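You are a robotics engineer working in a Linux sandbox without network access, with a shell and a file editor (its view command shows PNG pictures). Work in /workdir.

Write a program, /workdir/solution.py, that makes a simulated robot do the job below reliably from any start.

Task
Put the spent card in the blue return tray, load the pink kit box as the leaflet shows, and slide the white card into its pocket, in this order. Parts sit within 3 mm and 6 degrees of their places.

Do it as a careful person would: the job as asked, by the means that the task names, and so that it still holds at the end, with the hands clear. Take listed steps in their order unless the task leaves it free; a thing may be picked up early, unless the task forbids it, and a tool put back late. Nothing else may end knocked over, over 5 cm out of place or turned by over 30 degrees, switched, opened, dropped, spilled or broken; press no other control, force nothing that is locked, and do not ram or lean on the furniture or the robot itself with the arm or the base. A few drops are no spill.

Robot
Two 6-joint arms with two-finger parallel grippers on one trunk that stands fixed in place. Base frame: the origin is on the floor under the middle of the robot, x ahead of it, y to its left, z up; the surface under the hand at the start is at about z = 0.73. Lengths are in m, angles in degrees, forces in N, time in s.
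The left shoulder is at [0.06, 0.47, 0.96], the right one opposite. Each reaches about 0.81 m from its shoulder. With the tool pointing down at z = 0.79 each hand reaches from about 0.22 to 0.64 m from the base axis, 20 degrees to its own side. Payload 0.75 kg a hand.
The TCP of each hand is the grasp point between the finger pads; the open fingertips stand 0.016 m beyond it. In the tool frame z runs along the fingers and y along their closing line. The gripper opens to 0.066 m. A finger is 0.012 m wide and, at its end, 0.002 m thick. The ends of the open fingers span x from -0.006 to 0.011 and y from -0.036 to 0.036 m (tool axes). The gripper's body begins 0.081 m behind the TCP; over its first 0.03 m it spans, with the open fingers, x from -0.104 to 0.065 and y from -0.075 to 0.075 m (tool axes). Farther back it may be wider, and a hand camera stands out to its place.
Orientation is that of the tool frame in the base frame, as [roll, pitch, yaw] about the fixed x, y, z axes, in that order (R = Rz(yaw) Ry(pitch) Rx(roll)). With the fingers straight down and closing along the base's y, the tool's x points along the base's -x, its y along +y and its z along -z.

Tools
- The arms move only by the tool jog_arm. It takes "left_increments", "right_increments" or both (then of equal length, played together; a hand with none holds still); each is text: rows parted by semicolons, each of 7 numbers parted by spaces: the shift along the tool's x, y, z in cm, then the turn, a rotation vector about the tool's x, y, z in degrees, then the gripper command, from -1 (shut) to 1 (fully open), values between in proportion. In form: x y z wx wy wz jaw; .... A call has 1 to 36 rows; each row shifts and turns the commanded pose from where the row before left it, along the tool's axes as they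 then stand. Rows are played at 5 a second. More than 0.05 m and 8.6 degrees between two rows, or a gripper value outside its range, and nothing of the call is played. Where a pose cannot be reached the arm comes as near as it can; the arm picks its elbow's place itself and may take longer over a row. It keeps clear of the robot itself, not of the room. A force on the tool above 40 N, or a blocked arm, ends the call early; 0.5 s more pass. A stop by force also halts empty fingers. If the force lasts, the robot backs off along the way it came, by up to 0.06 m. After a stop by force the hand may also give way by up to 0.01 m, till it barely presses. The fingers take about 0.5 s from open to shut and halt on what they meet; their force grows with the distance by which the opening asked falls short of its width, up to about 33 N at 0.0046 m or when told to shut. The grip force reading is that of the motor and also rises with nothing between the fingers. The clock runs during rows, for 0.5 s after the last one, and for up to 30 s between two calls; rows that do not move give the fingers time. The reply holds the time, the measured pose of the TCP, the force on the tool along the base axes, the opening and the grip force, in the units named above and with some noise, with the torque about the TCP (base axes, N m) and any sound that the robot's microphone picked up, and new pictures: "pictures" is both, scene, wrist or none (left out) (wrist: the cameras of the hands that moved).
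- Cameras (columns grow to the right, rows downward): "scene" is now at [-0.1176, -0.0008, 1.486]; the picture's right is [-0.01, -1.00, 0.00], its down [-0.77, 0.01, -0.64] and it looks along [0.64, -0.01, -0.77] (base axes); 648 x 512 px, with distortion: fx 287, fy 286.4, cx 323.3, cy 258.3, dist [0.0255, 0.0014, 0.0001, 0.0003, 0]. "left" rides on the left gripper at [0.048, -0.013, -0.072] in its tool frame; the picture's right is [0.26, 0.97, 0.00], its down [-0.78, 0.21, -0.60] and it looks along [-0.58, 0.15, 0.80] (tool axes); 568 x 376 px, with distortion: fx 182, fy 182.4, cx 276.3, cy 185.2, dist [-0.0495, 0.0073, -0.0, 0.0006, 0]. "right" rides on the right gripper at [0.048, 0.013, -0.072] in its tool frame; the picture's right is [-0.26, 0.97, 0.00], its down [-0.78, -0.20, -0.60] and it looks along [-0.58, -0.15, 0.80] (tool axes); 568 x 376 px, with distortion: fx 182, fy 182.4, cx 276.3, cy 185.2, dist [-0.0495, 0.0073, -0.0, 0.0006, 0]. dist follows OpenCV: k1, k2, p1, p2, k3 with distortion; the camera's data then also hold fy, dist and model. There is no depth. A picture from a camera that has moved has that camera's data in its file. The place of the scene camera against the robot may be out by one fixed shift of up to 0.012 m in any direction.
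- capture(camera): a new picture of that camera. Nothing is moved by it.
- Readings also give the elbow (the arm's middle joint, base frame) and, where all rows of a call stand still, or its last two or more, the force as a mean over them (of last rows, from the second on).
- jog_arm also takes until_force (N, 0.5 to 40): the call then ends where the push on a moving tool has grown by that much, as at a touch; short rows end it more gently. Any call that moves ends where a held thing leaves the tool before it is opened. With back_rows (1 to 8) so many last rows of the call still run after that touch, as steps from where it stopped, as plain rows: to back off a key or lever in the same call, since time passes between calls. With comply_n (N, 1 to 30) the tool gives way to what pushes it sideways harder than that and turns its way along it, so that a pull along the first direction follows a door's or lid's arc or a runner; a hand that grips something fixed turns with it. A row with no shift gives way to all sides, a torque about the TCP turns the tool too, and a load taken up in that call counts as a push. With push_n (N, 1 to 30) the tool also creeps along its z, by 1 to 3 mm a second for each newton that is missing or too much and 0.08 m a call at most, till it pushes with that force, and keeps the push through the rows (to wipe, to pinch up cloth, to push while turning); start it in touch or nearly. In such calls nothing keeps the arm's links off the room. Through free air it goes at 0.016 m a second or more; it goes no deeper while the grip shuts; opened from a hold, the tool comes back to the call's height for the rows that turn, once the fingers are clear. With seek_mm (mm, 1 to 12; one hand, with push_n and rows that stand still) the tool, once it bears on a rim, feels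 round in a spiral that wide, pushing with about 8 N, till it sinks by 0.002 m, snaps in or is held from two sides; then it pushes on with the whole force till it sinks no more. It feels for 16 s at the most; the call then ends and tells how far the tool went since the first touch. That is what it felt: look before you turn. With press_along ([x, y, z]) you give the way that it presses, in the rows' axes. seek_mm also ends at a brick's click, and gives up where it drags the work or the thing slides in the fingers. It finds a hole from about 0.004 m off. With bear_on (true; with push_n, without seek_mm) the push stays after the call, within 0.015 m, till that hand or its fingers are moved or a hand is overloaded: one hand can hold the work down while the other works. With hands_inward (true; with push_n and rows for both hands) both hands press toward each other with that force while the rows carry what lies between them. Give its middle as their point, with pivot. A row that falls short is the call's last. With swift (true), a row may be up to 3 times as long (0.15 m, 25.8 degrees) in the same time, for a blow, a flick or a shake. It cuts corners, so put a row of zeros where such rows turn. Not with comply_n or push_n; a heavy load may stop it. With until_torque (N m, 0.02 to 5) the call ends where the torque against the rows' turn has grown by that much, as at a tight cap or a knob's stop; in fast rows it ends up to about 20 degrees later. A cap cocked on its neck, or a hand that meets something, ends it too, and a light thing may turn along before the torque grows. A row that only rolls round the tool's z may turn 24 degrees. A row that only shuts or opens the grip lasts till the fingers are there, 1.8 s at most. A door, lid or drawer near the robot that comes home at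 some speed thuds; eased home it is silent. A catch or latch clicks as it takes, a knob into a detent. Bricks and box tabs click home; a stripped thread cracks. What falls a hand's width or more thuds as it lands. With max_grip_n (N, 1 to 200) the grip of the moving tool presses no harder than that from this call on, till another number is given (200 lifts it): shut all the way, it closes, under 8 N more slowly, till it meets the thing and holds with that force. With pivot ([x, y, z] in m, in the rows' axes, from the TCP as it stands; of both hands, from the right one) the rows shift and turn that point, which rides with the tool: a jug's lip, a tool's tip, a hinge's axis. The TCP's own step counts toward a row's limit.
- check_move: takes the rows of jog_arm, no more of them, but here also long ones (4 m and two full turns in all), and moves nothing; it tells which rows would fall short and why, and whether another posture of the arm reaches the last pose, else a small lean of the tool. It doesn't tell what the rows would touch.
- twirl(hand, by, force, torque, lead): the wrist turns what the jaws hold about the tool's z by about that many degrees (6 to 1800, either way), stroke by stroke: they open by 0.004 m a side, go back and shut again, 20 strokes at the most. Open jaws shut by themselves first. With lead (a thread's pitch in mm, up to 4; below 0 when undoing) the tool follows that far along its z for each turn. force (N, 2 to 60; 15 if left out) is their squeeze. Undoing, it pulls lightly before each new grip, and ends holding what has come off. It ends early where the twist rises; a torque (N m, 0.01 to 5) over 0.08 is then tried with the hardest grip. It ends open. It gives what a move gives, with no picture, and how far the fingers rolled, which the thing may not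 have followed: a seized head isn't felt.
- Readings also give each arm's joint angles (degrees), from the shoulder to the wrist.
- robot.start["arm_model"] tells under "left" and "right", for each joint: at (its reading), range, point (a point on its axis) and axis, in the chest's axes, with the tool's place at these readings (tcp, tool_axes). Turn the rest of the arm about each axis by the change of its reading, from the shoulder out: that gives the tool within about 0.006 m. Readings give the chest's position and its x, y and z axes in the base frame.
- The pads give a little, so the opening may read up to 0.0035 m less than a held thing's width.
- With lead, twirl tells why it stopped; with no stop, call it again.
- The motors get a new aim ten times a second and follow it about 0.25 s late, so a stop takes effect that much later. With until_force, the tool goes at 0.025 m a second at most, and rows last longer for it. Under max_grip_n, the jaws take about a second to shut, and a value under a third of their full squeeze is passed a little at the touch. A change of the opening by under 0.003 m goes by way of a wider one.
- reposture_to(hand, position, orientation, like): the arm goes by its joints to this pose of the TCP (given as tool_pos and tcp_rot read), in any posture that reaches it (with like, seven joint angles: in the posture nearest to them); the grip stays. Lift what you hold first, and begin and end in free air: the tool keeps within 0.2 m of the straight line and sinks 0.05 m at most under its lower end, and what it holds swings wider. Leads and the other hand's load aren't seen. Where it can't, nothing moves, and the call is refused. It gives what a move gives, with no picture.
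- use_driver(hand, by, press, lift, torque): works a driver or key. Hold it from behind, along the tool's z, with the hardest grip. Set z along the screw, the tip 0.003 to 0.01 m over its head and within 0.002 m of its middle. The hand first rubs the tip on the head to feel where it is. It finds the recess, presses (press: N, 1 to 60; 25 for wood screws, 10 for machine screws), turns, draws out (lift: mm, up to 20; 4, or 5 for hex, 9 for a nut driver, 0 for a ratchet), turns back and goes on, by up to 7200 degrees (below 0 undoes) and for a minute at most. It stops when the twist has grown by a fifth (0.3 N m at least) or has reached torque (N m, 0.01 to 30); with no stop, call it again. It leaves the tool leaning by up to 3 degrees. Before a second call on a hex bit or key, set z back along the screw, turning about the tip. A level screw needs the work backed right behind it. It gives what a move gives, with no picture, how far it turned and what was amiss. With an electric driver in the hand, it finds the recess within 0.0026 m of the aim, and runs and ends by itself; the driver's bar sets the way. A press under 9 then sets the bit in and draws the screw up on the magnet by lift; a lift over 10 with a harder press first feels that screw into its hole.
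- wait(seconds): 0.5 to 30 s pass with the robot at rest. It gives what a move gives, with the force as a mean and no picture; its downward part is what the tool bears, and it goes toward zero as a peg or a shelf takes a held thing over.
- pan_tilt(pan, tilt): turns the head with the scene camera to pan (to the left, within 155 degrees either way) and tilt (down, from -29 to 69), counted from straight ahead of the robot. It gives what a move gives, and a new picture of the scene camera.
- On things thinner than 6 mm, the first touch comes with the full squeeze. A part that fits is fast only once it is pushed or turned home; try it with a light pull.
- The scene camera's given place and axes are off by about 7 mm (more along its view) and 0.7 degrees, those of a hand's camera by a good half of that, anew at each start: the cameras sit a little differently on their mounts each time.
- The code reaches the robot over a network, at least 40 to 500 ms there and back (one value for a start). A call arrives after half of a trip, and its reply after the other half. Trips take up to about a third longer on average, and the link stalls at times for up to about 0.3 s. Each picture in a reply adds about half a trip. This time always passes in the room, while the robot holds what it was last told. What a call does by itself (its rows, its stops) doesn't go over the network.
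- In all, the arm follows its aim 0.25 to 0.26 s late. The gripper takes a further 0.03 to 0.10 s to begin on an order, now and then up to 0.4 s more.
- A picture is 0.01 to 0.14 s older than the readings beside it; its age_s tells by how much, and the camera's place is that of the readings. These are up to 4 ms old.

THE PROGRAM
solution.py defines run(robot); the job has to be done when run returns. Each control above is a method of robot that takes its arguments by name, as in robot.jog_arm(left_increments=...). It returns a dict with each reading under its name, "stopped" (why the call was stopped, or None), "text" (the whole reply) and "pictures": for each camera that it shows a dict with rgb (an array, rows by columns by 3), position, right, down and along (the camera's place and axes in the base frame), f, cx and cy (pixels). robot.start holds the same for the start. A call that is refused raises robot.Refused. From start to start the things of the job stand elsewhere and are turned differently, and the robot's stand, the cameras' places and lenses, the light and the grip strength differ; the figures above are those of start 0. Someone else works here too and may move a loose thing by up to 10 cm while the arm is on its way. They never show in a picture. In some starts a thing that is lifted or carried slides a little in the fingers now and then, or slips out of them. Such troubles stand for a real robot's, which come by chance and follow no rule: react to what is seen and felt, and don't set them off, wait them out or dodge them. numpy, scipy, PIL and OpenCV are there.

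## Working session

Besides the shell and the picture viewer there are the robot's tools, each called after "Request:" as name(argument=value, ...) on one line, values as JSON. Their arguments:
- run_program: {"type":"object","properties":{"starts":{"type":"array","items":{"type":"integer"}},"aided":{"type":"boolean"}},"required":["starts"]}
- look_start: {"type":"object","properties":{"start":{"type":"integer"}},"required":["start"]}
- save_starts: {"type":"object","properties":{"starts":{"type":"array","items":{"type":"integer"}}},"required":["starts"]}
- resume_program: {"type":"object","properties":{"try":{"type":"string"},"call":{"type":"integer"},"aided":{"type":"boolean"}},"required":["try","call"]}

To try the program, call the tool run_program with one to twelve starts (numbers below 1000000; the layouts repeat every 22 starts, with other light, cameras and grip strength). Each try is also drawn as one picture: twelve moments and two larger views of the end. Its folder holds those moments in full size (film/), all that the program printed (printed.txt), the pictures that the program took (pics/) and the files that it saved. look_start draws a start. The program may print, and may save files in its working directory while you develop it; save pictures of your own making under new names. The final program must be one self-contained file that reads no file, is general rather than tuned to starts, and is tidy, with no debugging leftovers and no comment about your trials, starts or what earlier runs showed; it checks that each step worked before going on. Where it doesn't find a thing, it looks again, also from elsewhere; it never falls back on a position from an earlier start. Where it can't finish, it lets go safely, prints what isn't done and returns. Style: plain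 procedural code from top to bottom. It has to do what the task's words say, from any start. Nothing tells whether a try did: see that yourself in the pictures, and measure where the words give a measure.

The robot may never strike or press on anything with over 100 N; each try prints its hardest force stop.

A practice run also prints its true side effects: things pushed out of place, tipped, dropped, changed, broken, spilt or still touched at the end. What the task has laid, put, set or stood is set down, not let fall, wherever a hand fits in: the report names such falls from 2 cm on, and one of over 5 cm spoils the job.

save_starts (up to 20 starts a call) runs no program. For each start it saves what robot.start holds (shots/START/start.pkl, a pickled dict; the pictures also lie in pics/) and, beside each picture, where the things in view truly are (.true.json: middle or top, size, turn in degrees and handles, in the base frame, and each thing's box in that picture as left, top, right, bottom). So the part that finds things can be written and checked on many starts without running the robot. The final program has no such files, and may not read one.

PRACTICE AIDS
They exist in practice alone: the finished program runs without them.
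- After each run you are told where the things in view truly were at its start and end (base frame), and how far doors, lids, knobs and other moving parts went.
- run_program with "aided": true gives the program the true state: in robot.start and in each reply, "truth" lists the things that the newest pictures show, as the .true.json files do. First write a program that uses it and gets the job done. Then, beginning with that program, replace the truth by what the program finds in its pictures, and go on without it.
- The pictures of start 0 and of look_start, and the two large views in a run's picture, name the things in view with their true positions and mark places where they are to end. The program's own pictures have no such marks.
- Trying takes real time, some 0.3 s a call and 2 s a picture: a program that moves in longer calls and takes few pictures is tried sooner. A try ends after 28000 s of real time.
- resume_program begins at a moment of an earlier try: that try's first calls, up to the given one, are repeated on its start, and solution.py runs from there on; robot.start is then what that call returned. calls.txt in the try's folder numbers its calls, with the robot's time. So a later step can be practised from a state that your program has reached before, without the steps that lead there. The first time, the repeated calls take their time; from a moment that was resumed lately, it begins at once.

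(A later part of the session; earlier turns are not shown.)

```bash
cd /workdir; cat src/60_steps.py src/70_run.py; cat dev/e12.py; cat dev/harness.py
```

```text
# ---------------------------------------------------------------- taking and putting

NUDGES = [(0, 0), (0, 0), (0.0015, 0), (-0.0015, 0), (0, 0.0015), (0, -0.0015)]
CARD_LEAN, CARD_FOOT = 30, 0.038


def feet_of(thing):
    """The points by which a thing's place is judged: the middle of a part's foot, the lower corners of a plate."""
    return np.zeros((1, 3)) if thing["kind"] in NESTS else np.array([[0.5, 0, 0], [-0.5, 0, 0]]) * size_of(thing)


def check_hold(hand, helpers=()):
    """Measure how the thing sits in the fingers. A hand's own camera sees a plate edge on, so the head's helps."""
    thing = arms[hand]["held"]
    cameras = [hand, *helpers] + ["scene"] * (thing["kind"] not in NESTS)
    views, pads = [look(camera) for camera in cameras], inverse(thing["pose"]) @ shift(*PAD)
    for slide in (1, 3):
        if locate(thing, views, spread_of((3.5 * slide, 0.7, 3.5 * slide), (1, 3 * slide, 1.5), pads)):
            return
    raise Trouble(f"the {thing['kind']} does not show in the {hand} hand")


def open_and_withdraw(hand, grasp):
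    grip(hand, grasp["opening"])
    glide(hand, within_reach(hand, drawn_back(tool_of(hand), grasp["back"])))


def close_in(thing, grasp, tool):
    """Bring the open fingers round a thing, aiming anew after each look. Gives False if it is far from where it was."""
    hand, planned, views = grasp["hand"], pose_of(thing), []
    grip(hand, grasp["opening"], rest=0)
    travel(hand, drawn_back(tool, grasp["back"]))
    for back, mm in [(grasp["back"] - 0.012, 6), (0, 2)] + [(0, 2)] * (thing["at"] == "hand"):
        if thing["at"] == "hand":
            check_hold(thing["hand"], [hand])
        else:
            views.append(look(hand))
            if not locate(thing, views, resting_spread(thing, mm)):
                lose(thing)
                raise Trouble(f"the {thing['kind']} is not where it was")
        moved = untwist(inverse(planned) @ pose_of(thing))
        if back and (np.linalg.norm(moved[:3]) > 0.012 or np.linalg.norm(moved[3:]) > 7 * DEG):
            return False
        goal = drawn_back(pose_of(thing) @ inverse(planned) @ tool, back)
        glide(hand, goal)
    settle(hand, goal, 0.0015)
    return True


def take(thing, grasp, tool):
    """Grip a thing where it rests, or out of the other hand."""
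    hand, giver = grasp["hand"], thing["hand"] if thing["at"] == "hand" else None
    if not giver:
        go_home(OTHER[hand])
    if not close_in(thing, grasp, tool):
        return
    grip(hand, 0)
    least = -1 if "card" in thing["kind"] else max(grasp["width"] - 0.0045, 0.4 * grasp["width"])
    gripped = least < arms[hand]["width"] < grasp["width"] + 0.003
    if gripped and giver:
        check_hold(giver, [hand])
        x, _, z = apply(inverse(pose_of(thing)) @ tool_of(hand), PAD) - size_of(thing) * (0, 0, 0.5)
        gripped = (np.abs([x, z]) < size_of(thing)[[0, 2]] / 2 - 0.003).all()
    if not gripped:
        open_and_withdraw(hand, grasp)
        raise Trouble(f"the {hand} hand missed the {thing['kind']}")
    held, pinched, given = inverse(tool_of(hand)) @ pose_of(thing), apply(inverse(grasp["pose"]), PAD), dict(thing)
    if thing["kind"] not in NESTS:
        held = held @ turn("x", np.arctan(held[1, 2] / held[1, 1]) / DEG)
    thing.update(grasp, at="hand", pose=shift(0, -apply(held, pinched)[1], 0) @ held)
    arms[hand]["held"] = thing
    if giver:
        arms[giver]["held"] = None
        open_and_withdraw(giver, given)
        go_home(giver)
    else:
        thing["origin"] = place_of(given)
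        rise(hand, LIFTS[thing["kind"]])
    check_hold(hand)
    x, y, z = apply(inverse(thing["pose"]), PAD) - pinched
    if thing["kind"] in NESTS and np.hypot(x, y) > 0.0065:
        put(hand, thing["origin"], thing["origin"]["pose"] @ inverse(thing["pose"]))
        raise Trouble(f"the {thing['kind']} slid to the edge of the fingers")


def way_in(kind, place):
    """The stages of the last stretch as shifts from where the thing is let go, each with how closely it is to be held."""
    if place["at"] == "rest":
        return [((0, 0, place["lift"]), 0.002), ((0, 0, 0.008), 0.002), ((0, 0, -0.002), 1)]
    if kind in NESTS:
        depth = FOAM - NEST_FLOOR[kind]
        stages, last = [(0, depth + 0.011, 0.002), (0, depth + 0.007, 0.0008)], (0, 0, -0.001)
    elif kind == "divider":
        stages, last = [(0, 0.122, 0.002), (0, 0.11, 0.001), (0, 0.085, None), (0, 0.04, 0.0012), (0, 0.018, None)], (0, 0, 0.001)
    else:
        stages, last = [(-0.006, 0.058, 0.002), (-0.006, 0.05, 0.001), (0.002, 0.041, None), (0.002, 0.028, None)], (0.001, 0, 0)
    return [((x, 0, z - place["short"]), tolerance) for x, z, tolerance in stages if z > place["short"] + 0.004] + [(last, None)]


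def lower(hand, goal, stages, helpers):
    """Bring the held thing down stage by stage, measuring at each. Where it catches, go back up and aim anew."""
    thing = arms[hand]["held"]
    feet, k, snags = feet_of(thing), 0, 0
    check_hold(hand, helpers)
    while k < len(stages):
        offset, tolerance = stages[k]
        pose = shift(*NUDGES[snags], 0) @ shift(*offset) @ goal

        def too_high():
            return (apply(pose_of(thing), feet) - apply(pose, feet))[:, 2].max()

        descend(hand, pose @ inverse(thing["pose"]))
        #DBG dbg('  stage', k, (apply(pose_of(thing), feet) - apply(pose, feet)).ravel() * 1e3, _LOG[-1].get(hand + '_contact_force'), 'el %.0f' % (arms[hand]['q'][2] / DEG), 'lag', arms[hand]['lag'][:, 1:3].T.ravel() / DEG)
        check_hold(hand, helpers)
        if tolerance:
            settle(hand, pose @ inverse(thing["pose"]), tolerance, apply(thing["pose"], feet))
        elif too_high() > 0.004:
            snags += 1
            #DBG dbg('  SNAG', too_high())
            if snags == len(NUDGES):
                glide(hand, shift(*stages[0][0]) @ goal @ inverse(thing["pose"]))
                raise Trouble(f"the {thing['kind']} does not go in")
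            k = max(j for j in range(k) if stages[j][1]) - 1
        k += 1


def is_seated(thing, goal):
    miss = inverse(goal["pose"]) @ thing["pose"]
    spin = yaw_of(miss) % SYMMETRY[thing["kind"]]
    feet = apply(miss @ turn("z", -round(yaw_of(miss) / 180) * 180), feet_of(thing)) - feet_of(thing)
    if thing["kind"] == "stopper" and min(spin, 60 - spin) > 4.5:
        return False
    return np.abs(feet[:, 2]).max() < 0.004 and np.abs(feet[:, :2]).max() < 0.006 and lean_of(miss) < 7


def hover(hand, place, tool):
    """Carry the held thing over the place, with some room for it to slide in the fingers if the arm reaches that high."""
    poses = [within_reach(hand, shift(0, 0, place["lift"] + room) @ tool, REACH - 0.001) for room in (0.014, 0.007, 0)]
    travel(hand, next((pose for pose in poses if joints_for(hand, pose) is not None), poses[-1]))


def put(hand, place, tool, goal=None):
    """Set the held thing down at a place on its way to the goal, let go, and see how it sits."""
    thing, helpers = arms[hand]["held"], []
    kind, end = thing["kind"], tool @ thing["pose"]
    hover(hand, place, tool)
    if kind not in NESTS and look_at(OTHER[hand], (*end[:2, 3], 0.19), 0.26, 0, 45):
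        helpers.append(OTHER[hand])
    lower(hand, end, way_in(kind, place), helpers)
    arms[hand]["held"] = None
    thing.update(at="rest", pose=end)
    open_and_withdraw(hand, thing)
    if place["at"] == "goal":
        spin = round(yaw_of(inverse(goal["pose"]) @ end) / SYMMETRY[kind]) * SYMMETRY[kind]
        thing["pose"], views = goal["pose"] @ turn("z", spin), [look(camera) for camera in [hand, *helpers]]
        if not any(locate(thing, views, spread_of((1.5 * far, 1.5 * far, 2 * far), (1.5 * far, 1.5 * far, 2.5))) for far in (1, 4)):
            lose(thing)
        elif is_seated(thing, goal):
            thing["at"], goal["thing"] = "goal", thing
            return
        raise Trouble(f"the {kind} is not seated")


def set_aside(hand):
    """Put down what a hand still holds: where it came from, on a free spot, or else gently on what is below it."""
    thing = arms[hand]["held"]
    for place in [thing["origin"]] + spots_for(thing["kind"], False):
        tool = best_tool(thing, place, obstacles(None, [thing]))[1]
        if place["at"] == "rest" and tool is not None and thing["kind"] != "spent card" and attempt(put, hand, place, tool):
            return
    if arms[hand]["held"] is thing:
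        blocks, drop = obstacles(hand), 0
        while clearance(hand, joints_for(hand, shift(0, 0, -drop) @ tool_of(hand)), OPEN / 2, blocks, load_of(hand)) > 0.004:
            drop += 0.004
        attempt(descend, hand, shift(0, 0, -drop) @ tool_of(hand))
        thing.update(pose=pose_of(thing), at="rest")
        arms[hand]["held"] = None
        open_and_withdraw(hand, thing)


def tray_place():
    """Where the spent card is set on its edge: along the tray's far side, leaning toward the robot."""
    tray = next(t for t in things if t["kind"] == "tray")["pose"]
    outward = turn("z", heading_to("right", tray[:3, 3]))[:3, 0]
    tray = tray @ turn("z", 0 if tray[:3, 1] @ outward > 0 else 180)
    return dict(pose=tray @ shift(0, CARD_FOOT, 0.003) @ turn("x", CARD_LEAN), lift=0.07, tray=tray)


def lay_card(hand, tool, goal):
    """Set the card's lower edge on the tray's floor and let the card sink down on one finger."""
    card, tray = arms[hand]["held"], next(t for t in things if t["kind"] == "tray")
    hover(hand, goal, tool)
    if not locate(tray, [look(hand)], resting_spread(tray, 6)):
        lose(tray)
        raise Trouble("the tray is not where it was")
    place = tray_place()
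    end = min((place["pose"] @ turn("z", spin) for spin in (0, 180)), key=lambda p: -p[:3, 0] @ pose_of(card)[:3, 0])
    for height in (0.05, 0.008):
        check_hold(hand)
        tool = end @ inverse(card["pose"])
        glide(hand, shift(0, 0, height) @ tool, 0.005)
        settle(hand, shift(0, 0, height) @ tool, 0.0015, apply(card["pose"], feet_of(card)))
    descend(hand, tool)
    card.update(pose=place["tray"] @ shift(0, CARD_FOOT, 0.004) @ turn("x", 90), at="goal")
    arms[hand]["held"] = None
    grip(hand, 0.03)
    tips = apply(inverse(place["tray"]) @ tool, [(PAD[0], y, 0.015) for y in (0.015, -0.015)])
    under = tips[tips[:, 2].argmin()]
    for y, z in ((-0.021, 0.029), (-0.034, 0.039)):
        glide(hand, shift(*place["tray"][:3, :3] @ (0, y - under[1], z - under[2])) @ tool, 0.003)
        #DBG look(hand)
    rise(hand, 0.06)
    views = look_at(hand, place["tray"][:3, 3], 0.2)
    inside = apply(place["tray"], skin((-0.095, -0.025, 0.005), (0.095, 0.025, 0.005)))
    #DBG dbg('  yellow', share_of(views, "yellow", inside))
    if share_of(views, "yellow", inside) < 0.35:
        lose(card)
        raise Trouble("the spent card does not lie in the tray")
    goal["thing"] = card


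# ---------------------------------------------------------------- the job

def goals_in_order():
    """What goes where, in the leaflet's order; far nests before near ones."""
    goals = [dict(kind="spent card")]
    goals += [dict(kind=kind, pose=shift(x, y, NEST_FLOOR[kind]), lift=FOAM - NEST_FLOOR[kind] + 0.012)
              for kind in NESTS for x, y in NESTS[kind]]
    goals += [dict(kind="divider", pose=shift(0, y, SLOT_FLOOR), lift=0.124) for y in SLOTS[::-1]]
    goals.append(dict(kind="white card", pose=shift(*POCKET) @ turn("y", -3) @ turn("z", 90), lift=0.06))
    return [dict(goal, at="goal", thing=None) for goal in goals]


def find_missing(goal):
    for kind in NESTS:
        while count_of(kind) < len(NESTS[kind]):
            search_part(kind)
            #DBG tell(kind)
    if goal["kind"] == "spent card":
        survey_blue("tray", "right", find_tray)
        goal.update(tray_place())


def advance(goal):
    """Do the next step toward a goal: take a thing, pass it on, or put it down."""
    find_missing(goal)
    kind = goal["kind"]
    choice = [t for t in things if t["kind"] == kind and t["at"] == "hand"]
    choice = choice or [t for t in things if t["kind"] == kind and t["at"] == "rest"]
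    if not choice:
        raise Trouble(f"the {kind} is lost")
    fallen = any(lean_of(pose_of(thing)) > 12 for thing in choice)
    leg = plan(choice, goal, fallen) or (not fallen and plan(choice, goal, True))
    if not leg:
        raise Trouble(f"no hand can bring the {kind} to its place")
    thing, grasp, tool, place = leg
    #DBG dbg('PLAN', kind, fmt(pose_of(thing)), '%.1f' % world['merit'], grasp['hand'], 'carry' if grasp is thing else 'take', apply(inverse(grasp['pose']), PAD) * 1e3, fmt(tool), '->', place['at'], fmt(place['pose']))
    if grasp is not thing:
        take(thing, grasp, tool)
    elif place["at"] == "hand":
        hover(thing["hand"], place, tool)
        check_hold(thing["hand"])
    elif kind == "spent card":
        lay_card(thing["hand"], tool, goal)
    else:
        put(thing["hand"], place, tool, goal)
    #DBG if goal["thing"]: tell(kind)


def take_stock():
    """After a setback, see whether the hands still hold what they held."""
    world["unseen"] = 0
    for hand in HANDS:
        if arms[hand]["held"] is not None:
            attempt(grip, hand, 0, 2)
        if arms[hand]["held"] is not None and not attempt(check_hold, hand) and arms[hand]["width"] < 0.0008:
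            lose(arms[hand]["held"])


def achieve(goal):
    """Work toward a goal till it is reached or too much has gone wrong."""
    world["setbacks"] = 0
    for _ in range(30):
        if not attempt(advance, goal):
            #DBG dbg('SETBACK', next(r['t'] for r in reversed(_LOG) if r.get('t'))); tell(goal["kind"])
            world["setbacks"] += 1
            take_stock()
        if goal["thing"] is not None or world["setbacks"] == 7:
            break
    return goal["thing"] is not None


def survey():
    survey_blue("stand", "left", find_stand)
    survey_blue("tray", "right", find_tray)
    survey_parts()
    #DBG [dbg(t['kind'], fmt(t['pose'])) for t in things]


def run(robot):
    goals = goals_in_order()
    begin(robot)
    add("spent card", shift(*POCKET) @ turn("z", 90))
    if any(attempt(get_ready) for _ in range(2)) and any(attempt(survey) for _ in range(2)):
        for goal in goals:
            if not achieve(goal):
                break
    for hand in HANDS:
        if arms[hand]["held"] is not None:
            attempt(set_aside, hand)
        attempt(go_home, hand)
    undone = [goal["kind"] for goal in goals if goal["thing"] is None]
    print(f"Not in place: {', '.join(undone)}." if undone else "The job is done.")

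def steer_q(hand, goal, points, joints):
    q = arms[hand]["q"].copy()
    for _ in range(3):
        tool, frames = true_chain(hand, q)
        at = apply(tool, points)
        slope = np.vstack([joint_twists(frames, p)[:3] for p in at] + [0.01 * joint_twists(frames, at[0])[3:]])[:, joints]
        miss = np.r_[(apply(goal, points) - at).ravel(), 0.01 * untwist(goal @ inverse(tool))[3:]]
        q[joints] += np.linalg.lstsq(slope, miss, rcond=None)[0]
    return q

def jog_or_rep(hand, q, mode):
    arm, robot = arms[hand], world["robot"]
    if mode == 'jog':
        return follow(hand, sweep(arm["q"], q, 0.005), rest=1)
    command = solve_joints(hand, arm["command"])
    way = np.where(np.abs(q - arm["q"]) > 0.07 * DEG, np.sign(q - arm["q"]), 0)
    c = np.where(way != 0, q - np.where(way > 0, *lag_of(hand, q)), command)
    arm["command"] = pose = chain(hand, c)[0]
    angles = [np.arctan2(pose[2, 1], pose[2, 2]) / DEG, np.arcsin(-pose[2, 0]) / DEG, yaw_of(pose)]
    like = c / DEG
    like[[0, 3, 5]] *= -SIDE[hand]
    heed(robot.reposture_to(hand=hand, position=pose[:3, 3].tolist(), orientation=np.array(angles).tolist(), like=np.insert(like, 2, 0).tolist()))
    shares = np.where([way > 0, way < 0], [0.6, 0.8, 0.7, 0.6, 0.6, 0.6], [0.45, 0.1, 0.35, 0.45, 0.45, 0.45])
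    arm["lag"] = np.clip(arm["lag"] + shares * (arm["q"] - q) * (way != 0), -MOST_LAG, MOST_LAG)

def run(robot):
    begin(robot)
    for hand in HANDS:
        follow(hand, sweep(arms[hand]["q"], joints_for(hand, home_pose(hand))), rest=1)
    hand = "right"
    foot = np.array([[0, 0, 0.028]])
    for centre in ((-5, 30, 62, 5, 60, 10), (-5, 43, 42, 5, 55, 10), (-5, 50, 30, 5, 50, 10), (-5, 54, 21, 5, 45, 10)):
        for mode in ('jog', 'rep') * 3:
            c = np.array(centre) * DEG + DICE.normal(size=6) * DEG * np.array([2, 0.5, 1, 8, 4, 10])
            goal = chain(hand, c)[0]
            follow(hand, sweep(arms[hand]["q"], c - np.array([3, 8, -5, 0, 0, 0]) * DEG) + sweep(c - np.array([3, 8, -5, 0, 0, 0]) * DEG, c - np.array([0, 2.5, 0, 0, 0, 0]) * DEG), rest=2)
            out = []
            for z in (0.018, 0.012, 0.012, 0.006, 0.0, -0.008):
                target = shift(0, 0, z) @ goal
                q = steer_q(hand, target, foot, [1, 3, 4, 5]); q0 = arms[hand]["q"]
                jog_or_rep(hand, q, mode)
                miss = (apply(tool_of(hand), foot) - apply(target, foot))[0] * 1e3
                out.append('%5.1f %5.1f %5.1f' % tuple(miss) + ' e%5.2f' % ((arms[hand]["q"] - q0)[2] / DEG))
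                _LOG[-1]['x'] = dict(mode=mode, q0=q0, q=q, got=arms[hand]["q"], miss=miss, z=z)
            dbg(mode, 'el %.0f' % (arms[hand]["q"][2] / DEG), ' | '.join(out), 'rot', untwist(inverse(target) @ tool_of(hand))[3:] / DEG)

import pickle as _pk, time as _time, traceback as _tb, sys as _sys
_LOG=[]
class _Rec:
    def __init__(s,robot):
        s._r=robot; s.start=robot.start; s.Refused=robot.Refused; _LOG.append(dict(robot.start,call='start',args={},tag='start'))
    def __getattr__(s,name):
        def f(**k):
            fr=_sys._getframe(1); st=[]
            while fr and len(st)<9 and fr.f_code.co_name not in('run','_main'): st.append(fr.f_code.co_name); fr=fr.f_back
            snap=_pk.dumps(({a:b for a,b in world.items() if a not in('robot','views')},arms,things)) if name!='capture' and any(n in st for n in('travel','grip')) else None
            t0=_time.time(); r=getattr(s._r,name)(**k); r['wall']=_time.time()-t0
            _LOG.append(dict(r,call=name,args=k,state=snap,tag='<'.join(st),cal={h:(a['cal'].copy(),a['mount'].copy()) for h,a in arms.items()},base=world.get('base'),head=world.get('head'),
                things=[{a:(b.copy() if isinstance(b,np.ndarray) else b) for a,b in t.items()} for t in things]))
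            return r
        return f
def dbg(*a): print(f'[{len(_LOG)-1}]',*a)
def fmt(P): return '(%.1f %.1f %.1f | yaw %.1f lean %.1f)'%(*(P[:3,3]*1e3),yaw_of(P),lean_of(P))
def truth(): 
    return next((r['truth'] for r in reversed(_LOG) if r.get('truth')),[])
np.set_printoptions(suppress=True,linewidth=200,precision=2)
_main=run
def run(robot):
    t=_time.process_time(); w=_time.time()
    try: _main(_Rec(robot))
    except Exception: print(_tb.format_exc())
    finally:
        _dump(); print('cpu',_time.process_time()-t,'wall',_time.time()-w,'calls',len(_LOG),'pics',sum(len(r.get('pictures',())) for r in _LOG)); print(' \n'*3000)
def restore(rundir,k):
    """dev only: take up the state that an earlier try had just before its call k+1"""
    L=_pk.load(open('/workdir/runs/'+rundir+'/log.pkl','rb')); st=L[k+1]['state']
    w,a,t=_pk.loads(st); world.update(w); arms.update(a); things[:]=t; _LOG[0]['truth0']=L[0].get('truth0',L[0].get('truth'))
def tell(kind):
    n={'pin':'flanged pin','stopper':'hex stopper','white card':'order card'}.get(kind,kind)
    T0=_LOG[0].get('truth0') or _LOG[0].get('truth')
    if not T0: return
    c=[t for t in T0 if t['name']=='spent card'][0]; B=np.array(c['centre'])*[1,1,0]+[.152,0,.73]
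    dbg('  truth',[(np.round((np.r_[t['centre'][:2],t['foot_top_z'][0]]-B)*1e3).astype(int).tolist(),t['yaw'],t['tilt']) for t in truth() if t['name']==n and 'centre' in t])

def _dump():
    out=[]
    for r in _LOG:
        r=dict(r)
        if r.get('pictures'): r['pictures']={c:dict(p,rgb=cv2.imencode('.jpg',p['rgb'],[cv2.IMWRITE_JPEG_QUALITY,97,cv2.IMWRITE_JPEG_SAMPLING_FACTOR,cv2.IMWRITE_JPEG_SAMPLING_FACTOR_444])[1]) for c,p in r['pictures'].items()}
        out.append(r)
    _pk.dump(out,open('log.pkl','wb'))
```

```bash
cd /workdir; ls runs | tail -40; ls dev; cat sb.sh p.sh; df -h /workdir | tail -1
```

```text
007_start4
008_start4
009_start4
010_start4
011_start4
012_start1
012_start16
012_start18
012_start19
012_start5
012_start9
013_start0
013_start13
013_start3
013_start4
013_start6
013_start8
014_start1
014_start4
014_start5
014_start6
015_start28
015_start38
015_start40
015_start41
016_start28
017_start28
018_start44
018_start45
018_start47
018_start49
018_start50
018_start53
018_start57
018_start60
018_start62
018_start63
019_start45
020_start44
020_start63
ba.py
cmds.py
drops.py
ds1.py
e1.py
e10.py
e11.py
e12.py
e2.py
e3.py
e4.py
e5.py
e6.py
e7.py
e8.py
edge.py
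ev1.py
ev2.py
ev3.py
f19.py
f19b.py
feas.py
fing.py
grip.py
harness.py
held.py
ikfit.py
inhand.py
jumps.py
kfit.py
kfit2.py
kin.py
layouts.py
off.py
plot.py
raw.py
show.py
slides.py
slides2.py
stops.py
t1.py
t2.py
t3.py
t4.py
t5.py
t6.py
t7.py
t8.py
tr2.py
tr3.py
tr4.py
tr5.py
tr6.py
tr7.py
track.py
vis.py
#!/bin/bash
# sb.sh run [start] : setbacks of each start of a run
for d in $(printf /workdir/runs/%03d_start$2* $1); do for f in $d/printed.txt; do echo "== $(basename $(dirname $f))"
awk '{ if (match($0,/^\[[0-9]+\]/)) n=substr($0,2,RLENGTH-2)+0; if ($0 ~ /SNAG/) s++; if ($0 ~ /^Setback|^Not in|^The job|Error|^cpu/) { m=$0; sub(/^Setback: /,"",m); sub(/; the commanded.*/,"",m); sub(/\(the readings.*/,"",m); printf "%s%s %s | ", n, (s?" (" s " snags)":""), substr(m,1,110); s=0 } } END {print ""}' $f; done; done
#!/bin/bash
# p.sh run start from to : printed lines whose call number is in the range
f=$(printf /workdir/runs/%03d_start%s/printed.txt $1 $2)
awk -v a=$3 -v b=$4 '{ if (match($0,/^\[[0-9]+\]/)) n=substr($0,2,RLENGTH-2)+0; if (n>=a && n<=b && $0 !~ /^ *$/) print }' $f | grep -v -E "${X:-settle}" | sed -E 's/ +/ /g; s/\[ /[/g' | cut -c1-${W:-200}
/dev/vda        252G  3.7G   78G   5% /
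```

View /workdir/start0/pics/000_scene.png

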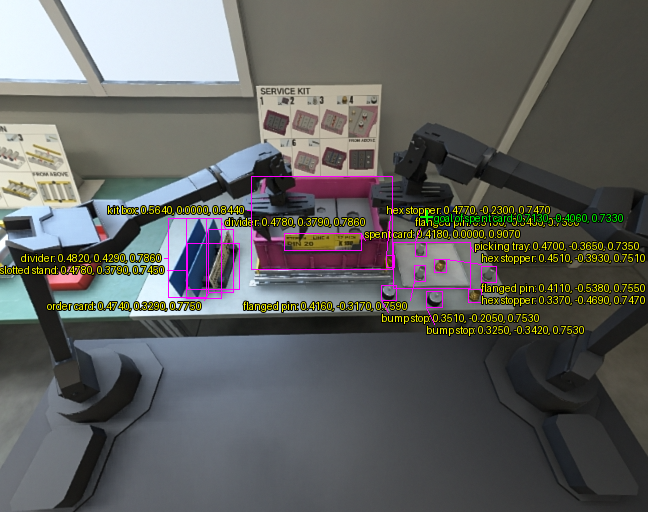

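```bash
cd /workdir; ./sb.sh 18 | cut -c1-1500; W=190 ./p.sh 18 53 150 420 | grep -v "part?" | tail -90
```

```text
== 018_start44
300 (3 snags) the stopper is not seated. | 371 (4 snags) the right arm stopped in row 12 (right hand): the arm was blocked (hand on something outside) | 445 (6 snags) the stopper does not go in. | 517 (6 snags) the stopper does not go in. | 610 (6 snags) the stopper does not go in. | 613 the stopper does not show in the right hand. | 706 (6 snags) the stopper does not go in. | 806 (4 snags) the right arm does not reach. | 819 Not in place: stopper, stopper, bump stop, bump stop, divider, divider, white card. | 819 cpu 99.109818054 wall 2744.9571652412415 calls 823 pics 232 | 
== 018_start45
297 (6 snags) the stopper does not go in. | 356 (6 snags) the stopper does not go in. | 695 (10 snags) the white card does not go in. | 795 (6 snags) the white card does not go in. | 894 (6 snags) the white card does not go in. | 994 (6 snags) the white card does not go in. | 1095 (6 snags) the white card does not go in. | 1197 (6 snags) the white card does not go in. | 1291 (6 snags) the white card does not go in. | 1295 Not in place: white card. | 1295 cpu 171.77183155199998 wall 3408.2546417713165 calls 1302 pics 534 | 
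== 018_start47
241 the stopper is not seated. | 306 the stopper slid to the edge of the fingers. | 530 (1 snags) The job is done. | 530 cpu 96.75420529 wall 1615.0238049030304 calls 533 pics 231 | 
== 018_start49
71 the spent card does not show in the right hand. | 74 the spent card does not show in the right hand. | 74 the spent card is lost. | 74 the spent card is lost. | 74 the spent card is lost. | 74 the spent card is lost. | 74 the spent card is lost. | 74 the spent card is lost. | 74 Not in place: spent card, pin, pin, pin, stopper, stopper, stopper, bump stop, bump stop, divider, divider, wh | 74 cpu 20.119367596 wall 236.67992973327637 calls 76 pics 37 | 
== 018_start50
157 (1 snags) the right arm stopped in row 1 (right hand): the held thing left the tool | 288 (6 snags) the stopper does not go in. | 330 the stopper is not where it was. | 373 the right arm stopped in row 14 (right hand): the held thing left the tool | 442 a stopper is nowhere to be seen. | 512 a stopper is nowhere to be seen. | 582 a stopper is nowhere to be seen. | 652 a stopper is nowhere to be seen. | 722 a stopper is nowhere to be seen. | 788 a stopper is nowhere to be seen. | 792 Not in place: stopper, bump stop, bump stop, divider, divider, white card. | 792 cpu 3411.807484033 wall 6158.773348808289 calls 794 pics 345 | 
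== 018_start53
270 the stopper does not show in the right hand. | 272 the stopper does not show in the right hand. | 318 (6 snags) the stopper does not go in. | 373 (6 snags) the stopper does not go in. | 444 (3 snags) the right arm stopped in row 8 (right hand): the held thing left the tool | 502 the bump stop slid to the edge of the fingers. | 526 the bump stop slid to the edge of the fingers. | 540 the right hand missed the bump stop. | 563 the bump stop slid to the edge of the fingers. | 614 the bump stop is not where it was. | 853 (3 snags) The job is done. | 853 cpu 267.978739274 wall 2467.6756553649902 calls 856 pics 331 | 
== 018_start57
386 the divider is not seated. | 397 the right arm finds no clear way. | 400 the right arm finds no clear way. | 403 the right arm finds no clear way. | 406 the right arm finds no clear way. | 409 the right arm finds no clear way. | 412 the right arm finds no clear way. | 439 Not in place: divider, divider, white card. | 439 cpu 77.287807148 wall 1209.9499402046204 calls 444 pics 194 | 
== 018_start60
505 The job is done. | 505 cpu 85.02033141499999 wall 1371.2754833698273 calls 508 pics 209 | 
== 018_start62
259 (1 snags) the right arm stopped in row 4 (right hand): the held thing left the tool | 301 the stopper is not where it was. | 420 (6 snags) the stopper does not go in. | 618 (3 snags) the divider is not seated. | 629 the left arm finds no clear way. | 632 the left arm finds no clear way. | 635 the left arm finds no clear way. | 638 the left arm finds no clear way. | 641 the left arm finds no clear way. | 644 the left arm finds no clear way. | 667 Not in place: divider, white card. | 667 cpu 169.13866795700002 wall 2130.179948091507 calls 671 pics 264 | 
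== 018_start63
165 (6 snags) the pin does not go in. | 170 the left arm does not reach. | 219 (6 snags) the pin does not go in. | 224 the left arm does not reach. | 282 (6 snags) the pin does not go in. | 331 (6 snags) the pin does not go in. | 501 (4 snags) the right arm does not reach. | 629 the right arm does not reach. | 702 the right arm does not reach. | 773 Not in place: stopper, stopper, stopper, bump stop, bump stop, divider, divider, white card. | 773 cpu 109.859988617 wall 1919.5657930374146 calls 777 pics 265 | 
[292] stage 1 [-0.59 1.54 -1.23] [10.6, 12.7, -3.4] el 52 lag [-0.25 0.15 0.55 0.43]
[293] locate stopper (3.4 3.2 111.8 | yaw -58.5 lean 3.5) moved [-0.15 3.13 0.62 3.47 -0.48 1.26] 82 0.62 0.57 (101, 0.82) w 26.4
[297] stage 2 [1.89 1.72 6.93] [-0.8, 1.0, 8.9] el 48 lag [-0.23 0.16 0.72 0.76]
[298] locate stopper (3.8 1.6 106.8 | yaw -58.8 lean 2.4) moved [0.15 0.21 -0.3 1.61 -0.35 0.97] 81 0.59 0.54 (98, 0.81) w 26.4
[298] SNAG 0.006774171164060969
[299] stage 1 [2.14 -1.59 -5.19] [-5.5, -6.8, 0.1] el 46 lag [-0.23 0.16 0.67 0.66]
[300] locate stopper (1.2 -1.5 107.2 | yaw -58.7 lean 1.5) moved [0.46 0.6 -0.1 1.16 -0.56 1.3 ] 82 0.60 0.52 (100, 0.85) w 26.4
[304] stage 2 [0.53 1.05 4.06] [0.8, -1.0, 11.9] el 44 lag [0.05 0.35 0.32 0.16]
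[305] locate stopper (-4.7 -2.2 106.2 | yaw -59.8 lean 4.6) moved [0.8 -4.95 2.01 -4.85 0.29 0.13] 89 0.64 0.43 (98, 0.84) w 26.5
[305] SNAG 0.006204127112758986
[306] stage 1 [0.24 0.36 1.57] [10.6, 10.9, -3.5] el 49 lag [0.05 0.35 0.1 0.05]
[307] locate stopper (2.6 3.6 113.0 | yaw -58.2 lean 2.9) moved [-0.27 3.09 -0.78 2.73 -1.23 1.82] 83 0.60 0.55 (100, 0.86) w 26.5
[311] stage 2 [2.44 1.59 7.21] [-7.7, -9.6, 7.7] el 47 lag [-0.16 0.32 0.23 0.32]
[312] locate stopper (2.5 3.3 107.5 | yaw -58.9 lean 1.4) moved [-0.21 0.08 0.06 0.35 0.21 1.02] 82 0.68 0.57 (96, 0.87) w 26.5
[312] SNAG 0.007467264476955712
[314] stage 1 [-0.14 -0.91 0.57] [-9.5, -10.6, -1.1] el 48 lag [-0.34 -0.03 0.73 0.66]
[315] locate stopper (0.4 -1.7 113.0 | yaw -59.5 lean 0.6) moved [-0.23 0.85 -0.19 0.51 0.47 0.46] 81 0.67 0.60 (99, 0.83) w 26.5
[317] stage 2 [3.7 3.56 6.57] [5.6, 5.2, 9.2] el 47 lag [-0.34 -0.03 0.73 0.66]
[318] locate stopper (3.5 1.2 107.0 | yaw -57.4 lean 2.2) moved [0.49 -0.6 0.43 0.64 -1.31 2.39] 82 0.70 0.60 (97, 0.87) w 26.5
[318] SNAG 0.006975205429898421
Setback: the stopper does not go in.
[319] SETBACK 539.8
[319] truth [([-105, -365, 4], -32.0, 0), ([1, 2, 115], -142.0, 3), ([68, 3, 97], -149.0, 0)]
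[321] locate stopper (0.6 1.4 117.6 | yaw -58.9 lean 0.7) moved [-0.08 0.62 -0.11 0.51 0.26 0.91] 83 0.66 0.63 (104, 0.87) w 26.5
[321] PLAN stopper (0.6 1.4 117.6 | yaw -58.9 lean 0.7) -13.4 right carry [0.63 2.7 18.27] (1.7 -1.2 127.5 | yaw -147.6 lean 145.3) -> goal (0.0 0.0 101.0 | yaw 0.0 lean 0.0)
[323] locate stopper (0.4 -1.7 131.3 | yaw -59.2 lean 0.2) moved [0.18 0.01 0. 0.34 -0.21 1. ] 81 0.68 0.64 (116, 0.83) w 26.5
[324] stage 0 [-0.76 -0.98 -2.34] [-5.1, -4.8, -0.1] el 44 lag [-0.27 -0.12 0.85 0.71]
[325] locate stopper (-0.9 -0.9 114.4 | yaw -58.8 lean 0.4) moved [-0.07 -0.07 0.03 -0.2 -0.01 1.11] 82 0.76 0.65 (96, 0.83) w 26.5
[326] stage 1 [0.12 -0.21 -2.24] [-0.3, -1.1, 0.8] el 44 lag [0.06 -0.07 0.5 0.54]
[327] locate stopper (0.2 -0.5 110.4 | yaw -57.8 lean 0.6) moved [0.26 -0.1 0.08 -0.02 -0.39 2.32] 81 0.85 0.71 (86, 0.78) w 26.5
[331] stage 2 [0.49 1.77 6.72] [-7.8, -9.0, 4.2] el 45 lag [0.09 0.12 0.48 0.53]
[332] locate stopper (-0.2 1.7 107.0 | yaw -59.9 lean 2.4) moved [-0.29 -0.72 0.18 -0.59 2.19 -0.06] 84 0.83 0.68 (70, 0.75) w 26.5
[332] SNAG 0.0069644032198859784
[333] stage 1 [-0.1 -0.1 -5.52] [-9.0, -11.5, -1.3] el 43 lag [0.09 0.12 0.39 0.34]
[334] locate stopper (0.0 0.1 107.0 | yaw -59.4 lean 0.5) moved [-0.1 0.21 -0.09 0.22 0.57 0.58] 84 0.89 0.73 (83, 0.82) w 26.5
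[340] stage 2 [2.3 2.73 7.15] [-0.9, 0.6, 6.3] el 43 lag [0.09 0.12 -0.12 -0.55]
[341] locate stopper (2.2 2.7 107.1 | yaw -59.9 lean 1.0) moved [-0.06 -0.05 -0.04 -0.19 0.17 -0.11] 84 0.87 0.70 (84, 0.78) w 26.5
[341] SNAG 0.007077103133499213
[342] stage 1 [-0.78 0.03 -4.63] [1.6, 2.7, -5.3] el 43 lag [0.08 0.04 0.24 0.17]
[343] locate stopper (0.6 0.1 107.9 | yaw -59.5 lean 0.3) moved [0.01 -0.03 0. 0.07 0.08 0.21] 84 0.87 0.71 (78, 0.74) w 26.5
[349] stage 2 [2.25 2.95 6.71] [3.6, 6.6, 11.4] el 42 lag [0.01 0.14 0.28 0.14]
[350] locate stopper (3.8 2.9 106.8 | yaw -59.9 lean 1.1) moved [-0.02 0.03 -0.02 -0.05 -0.01 0.18] 84 0.87 0.70 (89, 0.81) w 26.5
[350] SNAG 0.006818023175013538
[351] stage 1 [-1.41 0.3 -0.32] [11.0, 11.8, -3.1] el 44 lag [-0.01 -0.06 0.67 0.33]
[352] locate stopper (-2.4 0.5 112.1 | yaw -59.7 lean 0.1) moved [-0. 0.35 -0.1 0.03 -0.07 0.24] 84 0.90 0.75 (90, 0.8) w 26.5
[358] stage 2 [1.44 0.96 5.25] [1.7, 1.4, 10.5] el 44 lag [0.23 0.43 -0.32 -0.2 ]
[359] locate stopper (-0.4 0.9 105.5 | yaw -59.9 lean 2.0) moved [-0.1 -0.26 0.22 1.14 1. -0.19] 82 0.79 0.68 (82, 0.8) w 26.5
[359] SNAG 0.005506157932577221
[360] stage 1 [-0.96 -0.34 0.53] [-8.5, -12.0, -1.2] el 38 lag [-0.02 0.4 -0.16 0.12]
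[361] locate stopper (-0.6 1.3 113.2 | yaw -59.3 lean 0.3) moved [-0.04 0.11 0. 0.24 0.18 0.52] 82 0.94 0.77 (94, 0.8) w 26.5
[363] stage 2 [2.32 2.07 6.88] [-3.8, -4.5, 6.9] el 38 lag [-0.02 0.4 -0.16 0.12]
[364] locate stopper (2.1 3.6 106.9 | yaw -60.4 lean 1.0) moved [-0.06 -0.13 0.01 -0.17 0.13 -0.32] 82 0.91 0.76 (81, 0.74) w 26.5
[364] SNAG 0.0069143064151563904
[365] stage 1 [0.76 -0.07 0.9 ] [9.7, 12.7, -3.2] el 39 lag [-0.03 0.31 -0.07 0.17]
[366] locate stopper (1.1 -1.5 113.4 | yaw -59.9 lean 0.4) moved [0.01 0.18 -0.04 0.09 -0.14 0.45] 82 0.90 0.75 (90, 0.77) w 26.5
[372] stage 2 [-0.05 2.05 5.43] [-2.2, -3.2, 5.8] el 40 lag [-0.12 -0.03 0.74 0.94]
[373] locate stopper (0.1 0.7 105.6 | yaw -59.3 lean 3.5) moved [-0.02 0.22 0.06 2.93 0.3 0.47] 81 0.88 0.74 (79, 0.77) w 26.5
[373] SNAG 0.0055790170584565785
Setback: the stopper does not go in.
[374] SETBACK 590.3
[374] truth [([-105, -365, 4], -32.0, 0), ([1, 4, 119], -150.0, 2), ([68, 3, 97], -149.0, 0)]
[376] locate stopper (1.0 2.3 121.3 | yaw -60.1 lean 2.5) moved [-0.03 -0.21 -0.01 -3.05 -0.04 -0.12] 82 0.93 0.82 (98, 0.78) w 26.5
[376] PLAN stopper (1.0 2.3 121.3 | yaw -60.1 lean 2.5) -8.5 right carry [0.12 3.35 17.97] (1.6 0.2 127.3 | yaw -151.4 lean 146.7) -> goal (0.0 0.0 101.0 | yaw 0.0 lean 0.0)
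[378] locate stopper (0.4 0.8 129.4 | yaw -60.2 lean 0.3) moved [0.05 0.27 -0.15 -0.06 -0.31 0. ] 82 0.95 0.86 (112, 0.77) w 26.5
[379] stage 0 [-0.88 0.59 1.68] [10.0, 13.5, -2.6] el 38 lag [0.06 0.48 -0.71 -0.32]
[380] locate stopper (-1.0 0.6 118.4 | yaw -60.0 lean 0.3) moved [-0.05 -0.26 0.1 -0.14 0.15 -0.14] 83 0.92 0.81 (98, 0.78) w 26.5
[381] stage 1 [-2.15 -1.83 -7.39] [3.3, 3.9, 1.2] el 40 lag [-0.02 0.47 0.31 0.19]
[382] locate stopper (-2.1 -1.7 105.2 | yaw -59.6 lean 0.5) moved [0.1 0.17 -0.02 0.16 -0.22 0.33] 83 0.89 0.68 (81, 0.75) w 26.5
[386] stage 2 [0.6 0.57 4.4 ] [-14.2, -15.7, 6.5] el 39 lag [-0.32 0.44 0.49 0.55]
[387] locate stopper (-0.4 -0.1 105.3 | yaw -60.4 lean 2.0) moved [-0.06 -1.32 0.87 -2.21 0.25 -0.25] 85 0.80 0.65 (81, 0.79) w 26.6
[387] SNAG 0.0053426271878036224
[389] stage 1 [-1.39 -0.23 -2.71] [-2.7, -2.4, 0.8] el 44 lag [-0.45 0.3 0.57 0.59]
[390] locate stopper (-1.2 -0.2 109.7 | yaw -59.8 lean 0.3) moved [0.02 0.12 -0.12 -0.17 0.07 0.06] 86 0.82 0.73 (90, 0.8) w 26.6
[393] stage 2 [0.85 0.37 4.01] [-11.0, -14.3, 11.2] el 44 lag [-0.45 0.3 0.28 0.01]
[394] locate stopper (0.6 0.2 104.6 | yaw -59.7 lean 1.6) moved [0.01 -0.28 0.45 1.22 0.2 0.24] 84 0.91 0.71 (79, 0.77) w 26.6
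[394] SNAG 0.004554046002667317
[395] stage 1 [-1.28 0.72 -4.23] [-7.1, -7.7, -0.9] el 39 lag [-0.2 0.34 0.33 0.11]
[396] locate stopper (0.5 0.9 108.2 | yaw -59.6 lean 0.2) moved [-0.12 0.21 -0.06 0.19 0.22 0.25] 84 0.90 0.71 (89, 0.8) w 26.6
[401] stage 2 [0.68 1.56 5.49] [-9.6, -10.8, 12.0] el 39 lag [-0.48 -0.22 0.59 0.62]
[402] locate stopper (1.7 1.2 106.2 | yaw -59.8 lean 0.8) moved [-0.01 -0.64 0.59 -0.04 0.42 0.33] 87 0.85 0.67 (84, 0.79) w 26.6
[402] SNAG 0.006221802843098187
[404] stage 1 [0.95 0.29 0.33] [11.1, 13.4, -2.7] el 39 lag [-0.45 -0.01 0.34 -0.33]
[405] locate stopper (-0.4 0.5 112.8 | yaw -60.1 lean 0.5) moved [0.02 0.21 -0.06 0.07 -0.14 -0.1 ] 87 0.89 0.71 (96, 0.79) w 26.6
[410] stage 2 [1.7 -0.34 0.79] [1.1, 2.9, 5.5] el 39 lag [-0.22 0.01 0.35 0.42]
[411] locate stopper (0.3 -0.5 101.3 | yaw -60.8 lean 1.5) moved [-0.02 -0.08 0.52 1.34 0.05 -0.58] 62 0.90 0.68 (80, 0.78) w 26.6
[414] locate stopper (-0.6 -0.4 98.0 | yaw -59.8 lean 1.0) moved [0.05 -0.69 1.01 0.98 0.14 0.18] 79 0.77 0.76 (163, 0.83) 
[414] truth [([-105, -365, 4], -32.0, 0), ([-1, 1, 97], -150.0, 0), ([68, 2, 97], -149.0, 0)]
[414] PLAN stopper (-104.3 -364.1 4.3 | yaw -3.6 lean 0.0) -5.8 right take [0. -0. 21.5] (-104.4 -364.6 34.3 | yaw -103.6 lean 156.0) -> goal (-70.0 0.0 101.0 | yaw 0.0 lean 0.0)
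[416] locate stopper (-108.0 -364.8 7.3 | yaw -0.5 lean 0.0) moved [-3.7 -0.92 3.02 -0.01 -0.01 3.09] 103 0.75 0.75 ('nobox', 0) 
[418] locate stopper (-108.1 -364.6 7.5 | yaw -0.8 lean 0.0) moved [-0.08 0.18 0.18 -0.01 -0.01 -0.3 ] 210 0.76 0.75 ('nobox', 0) 
```

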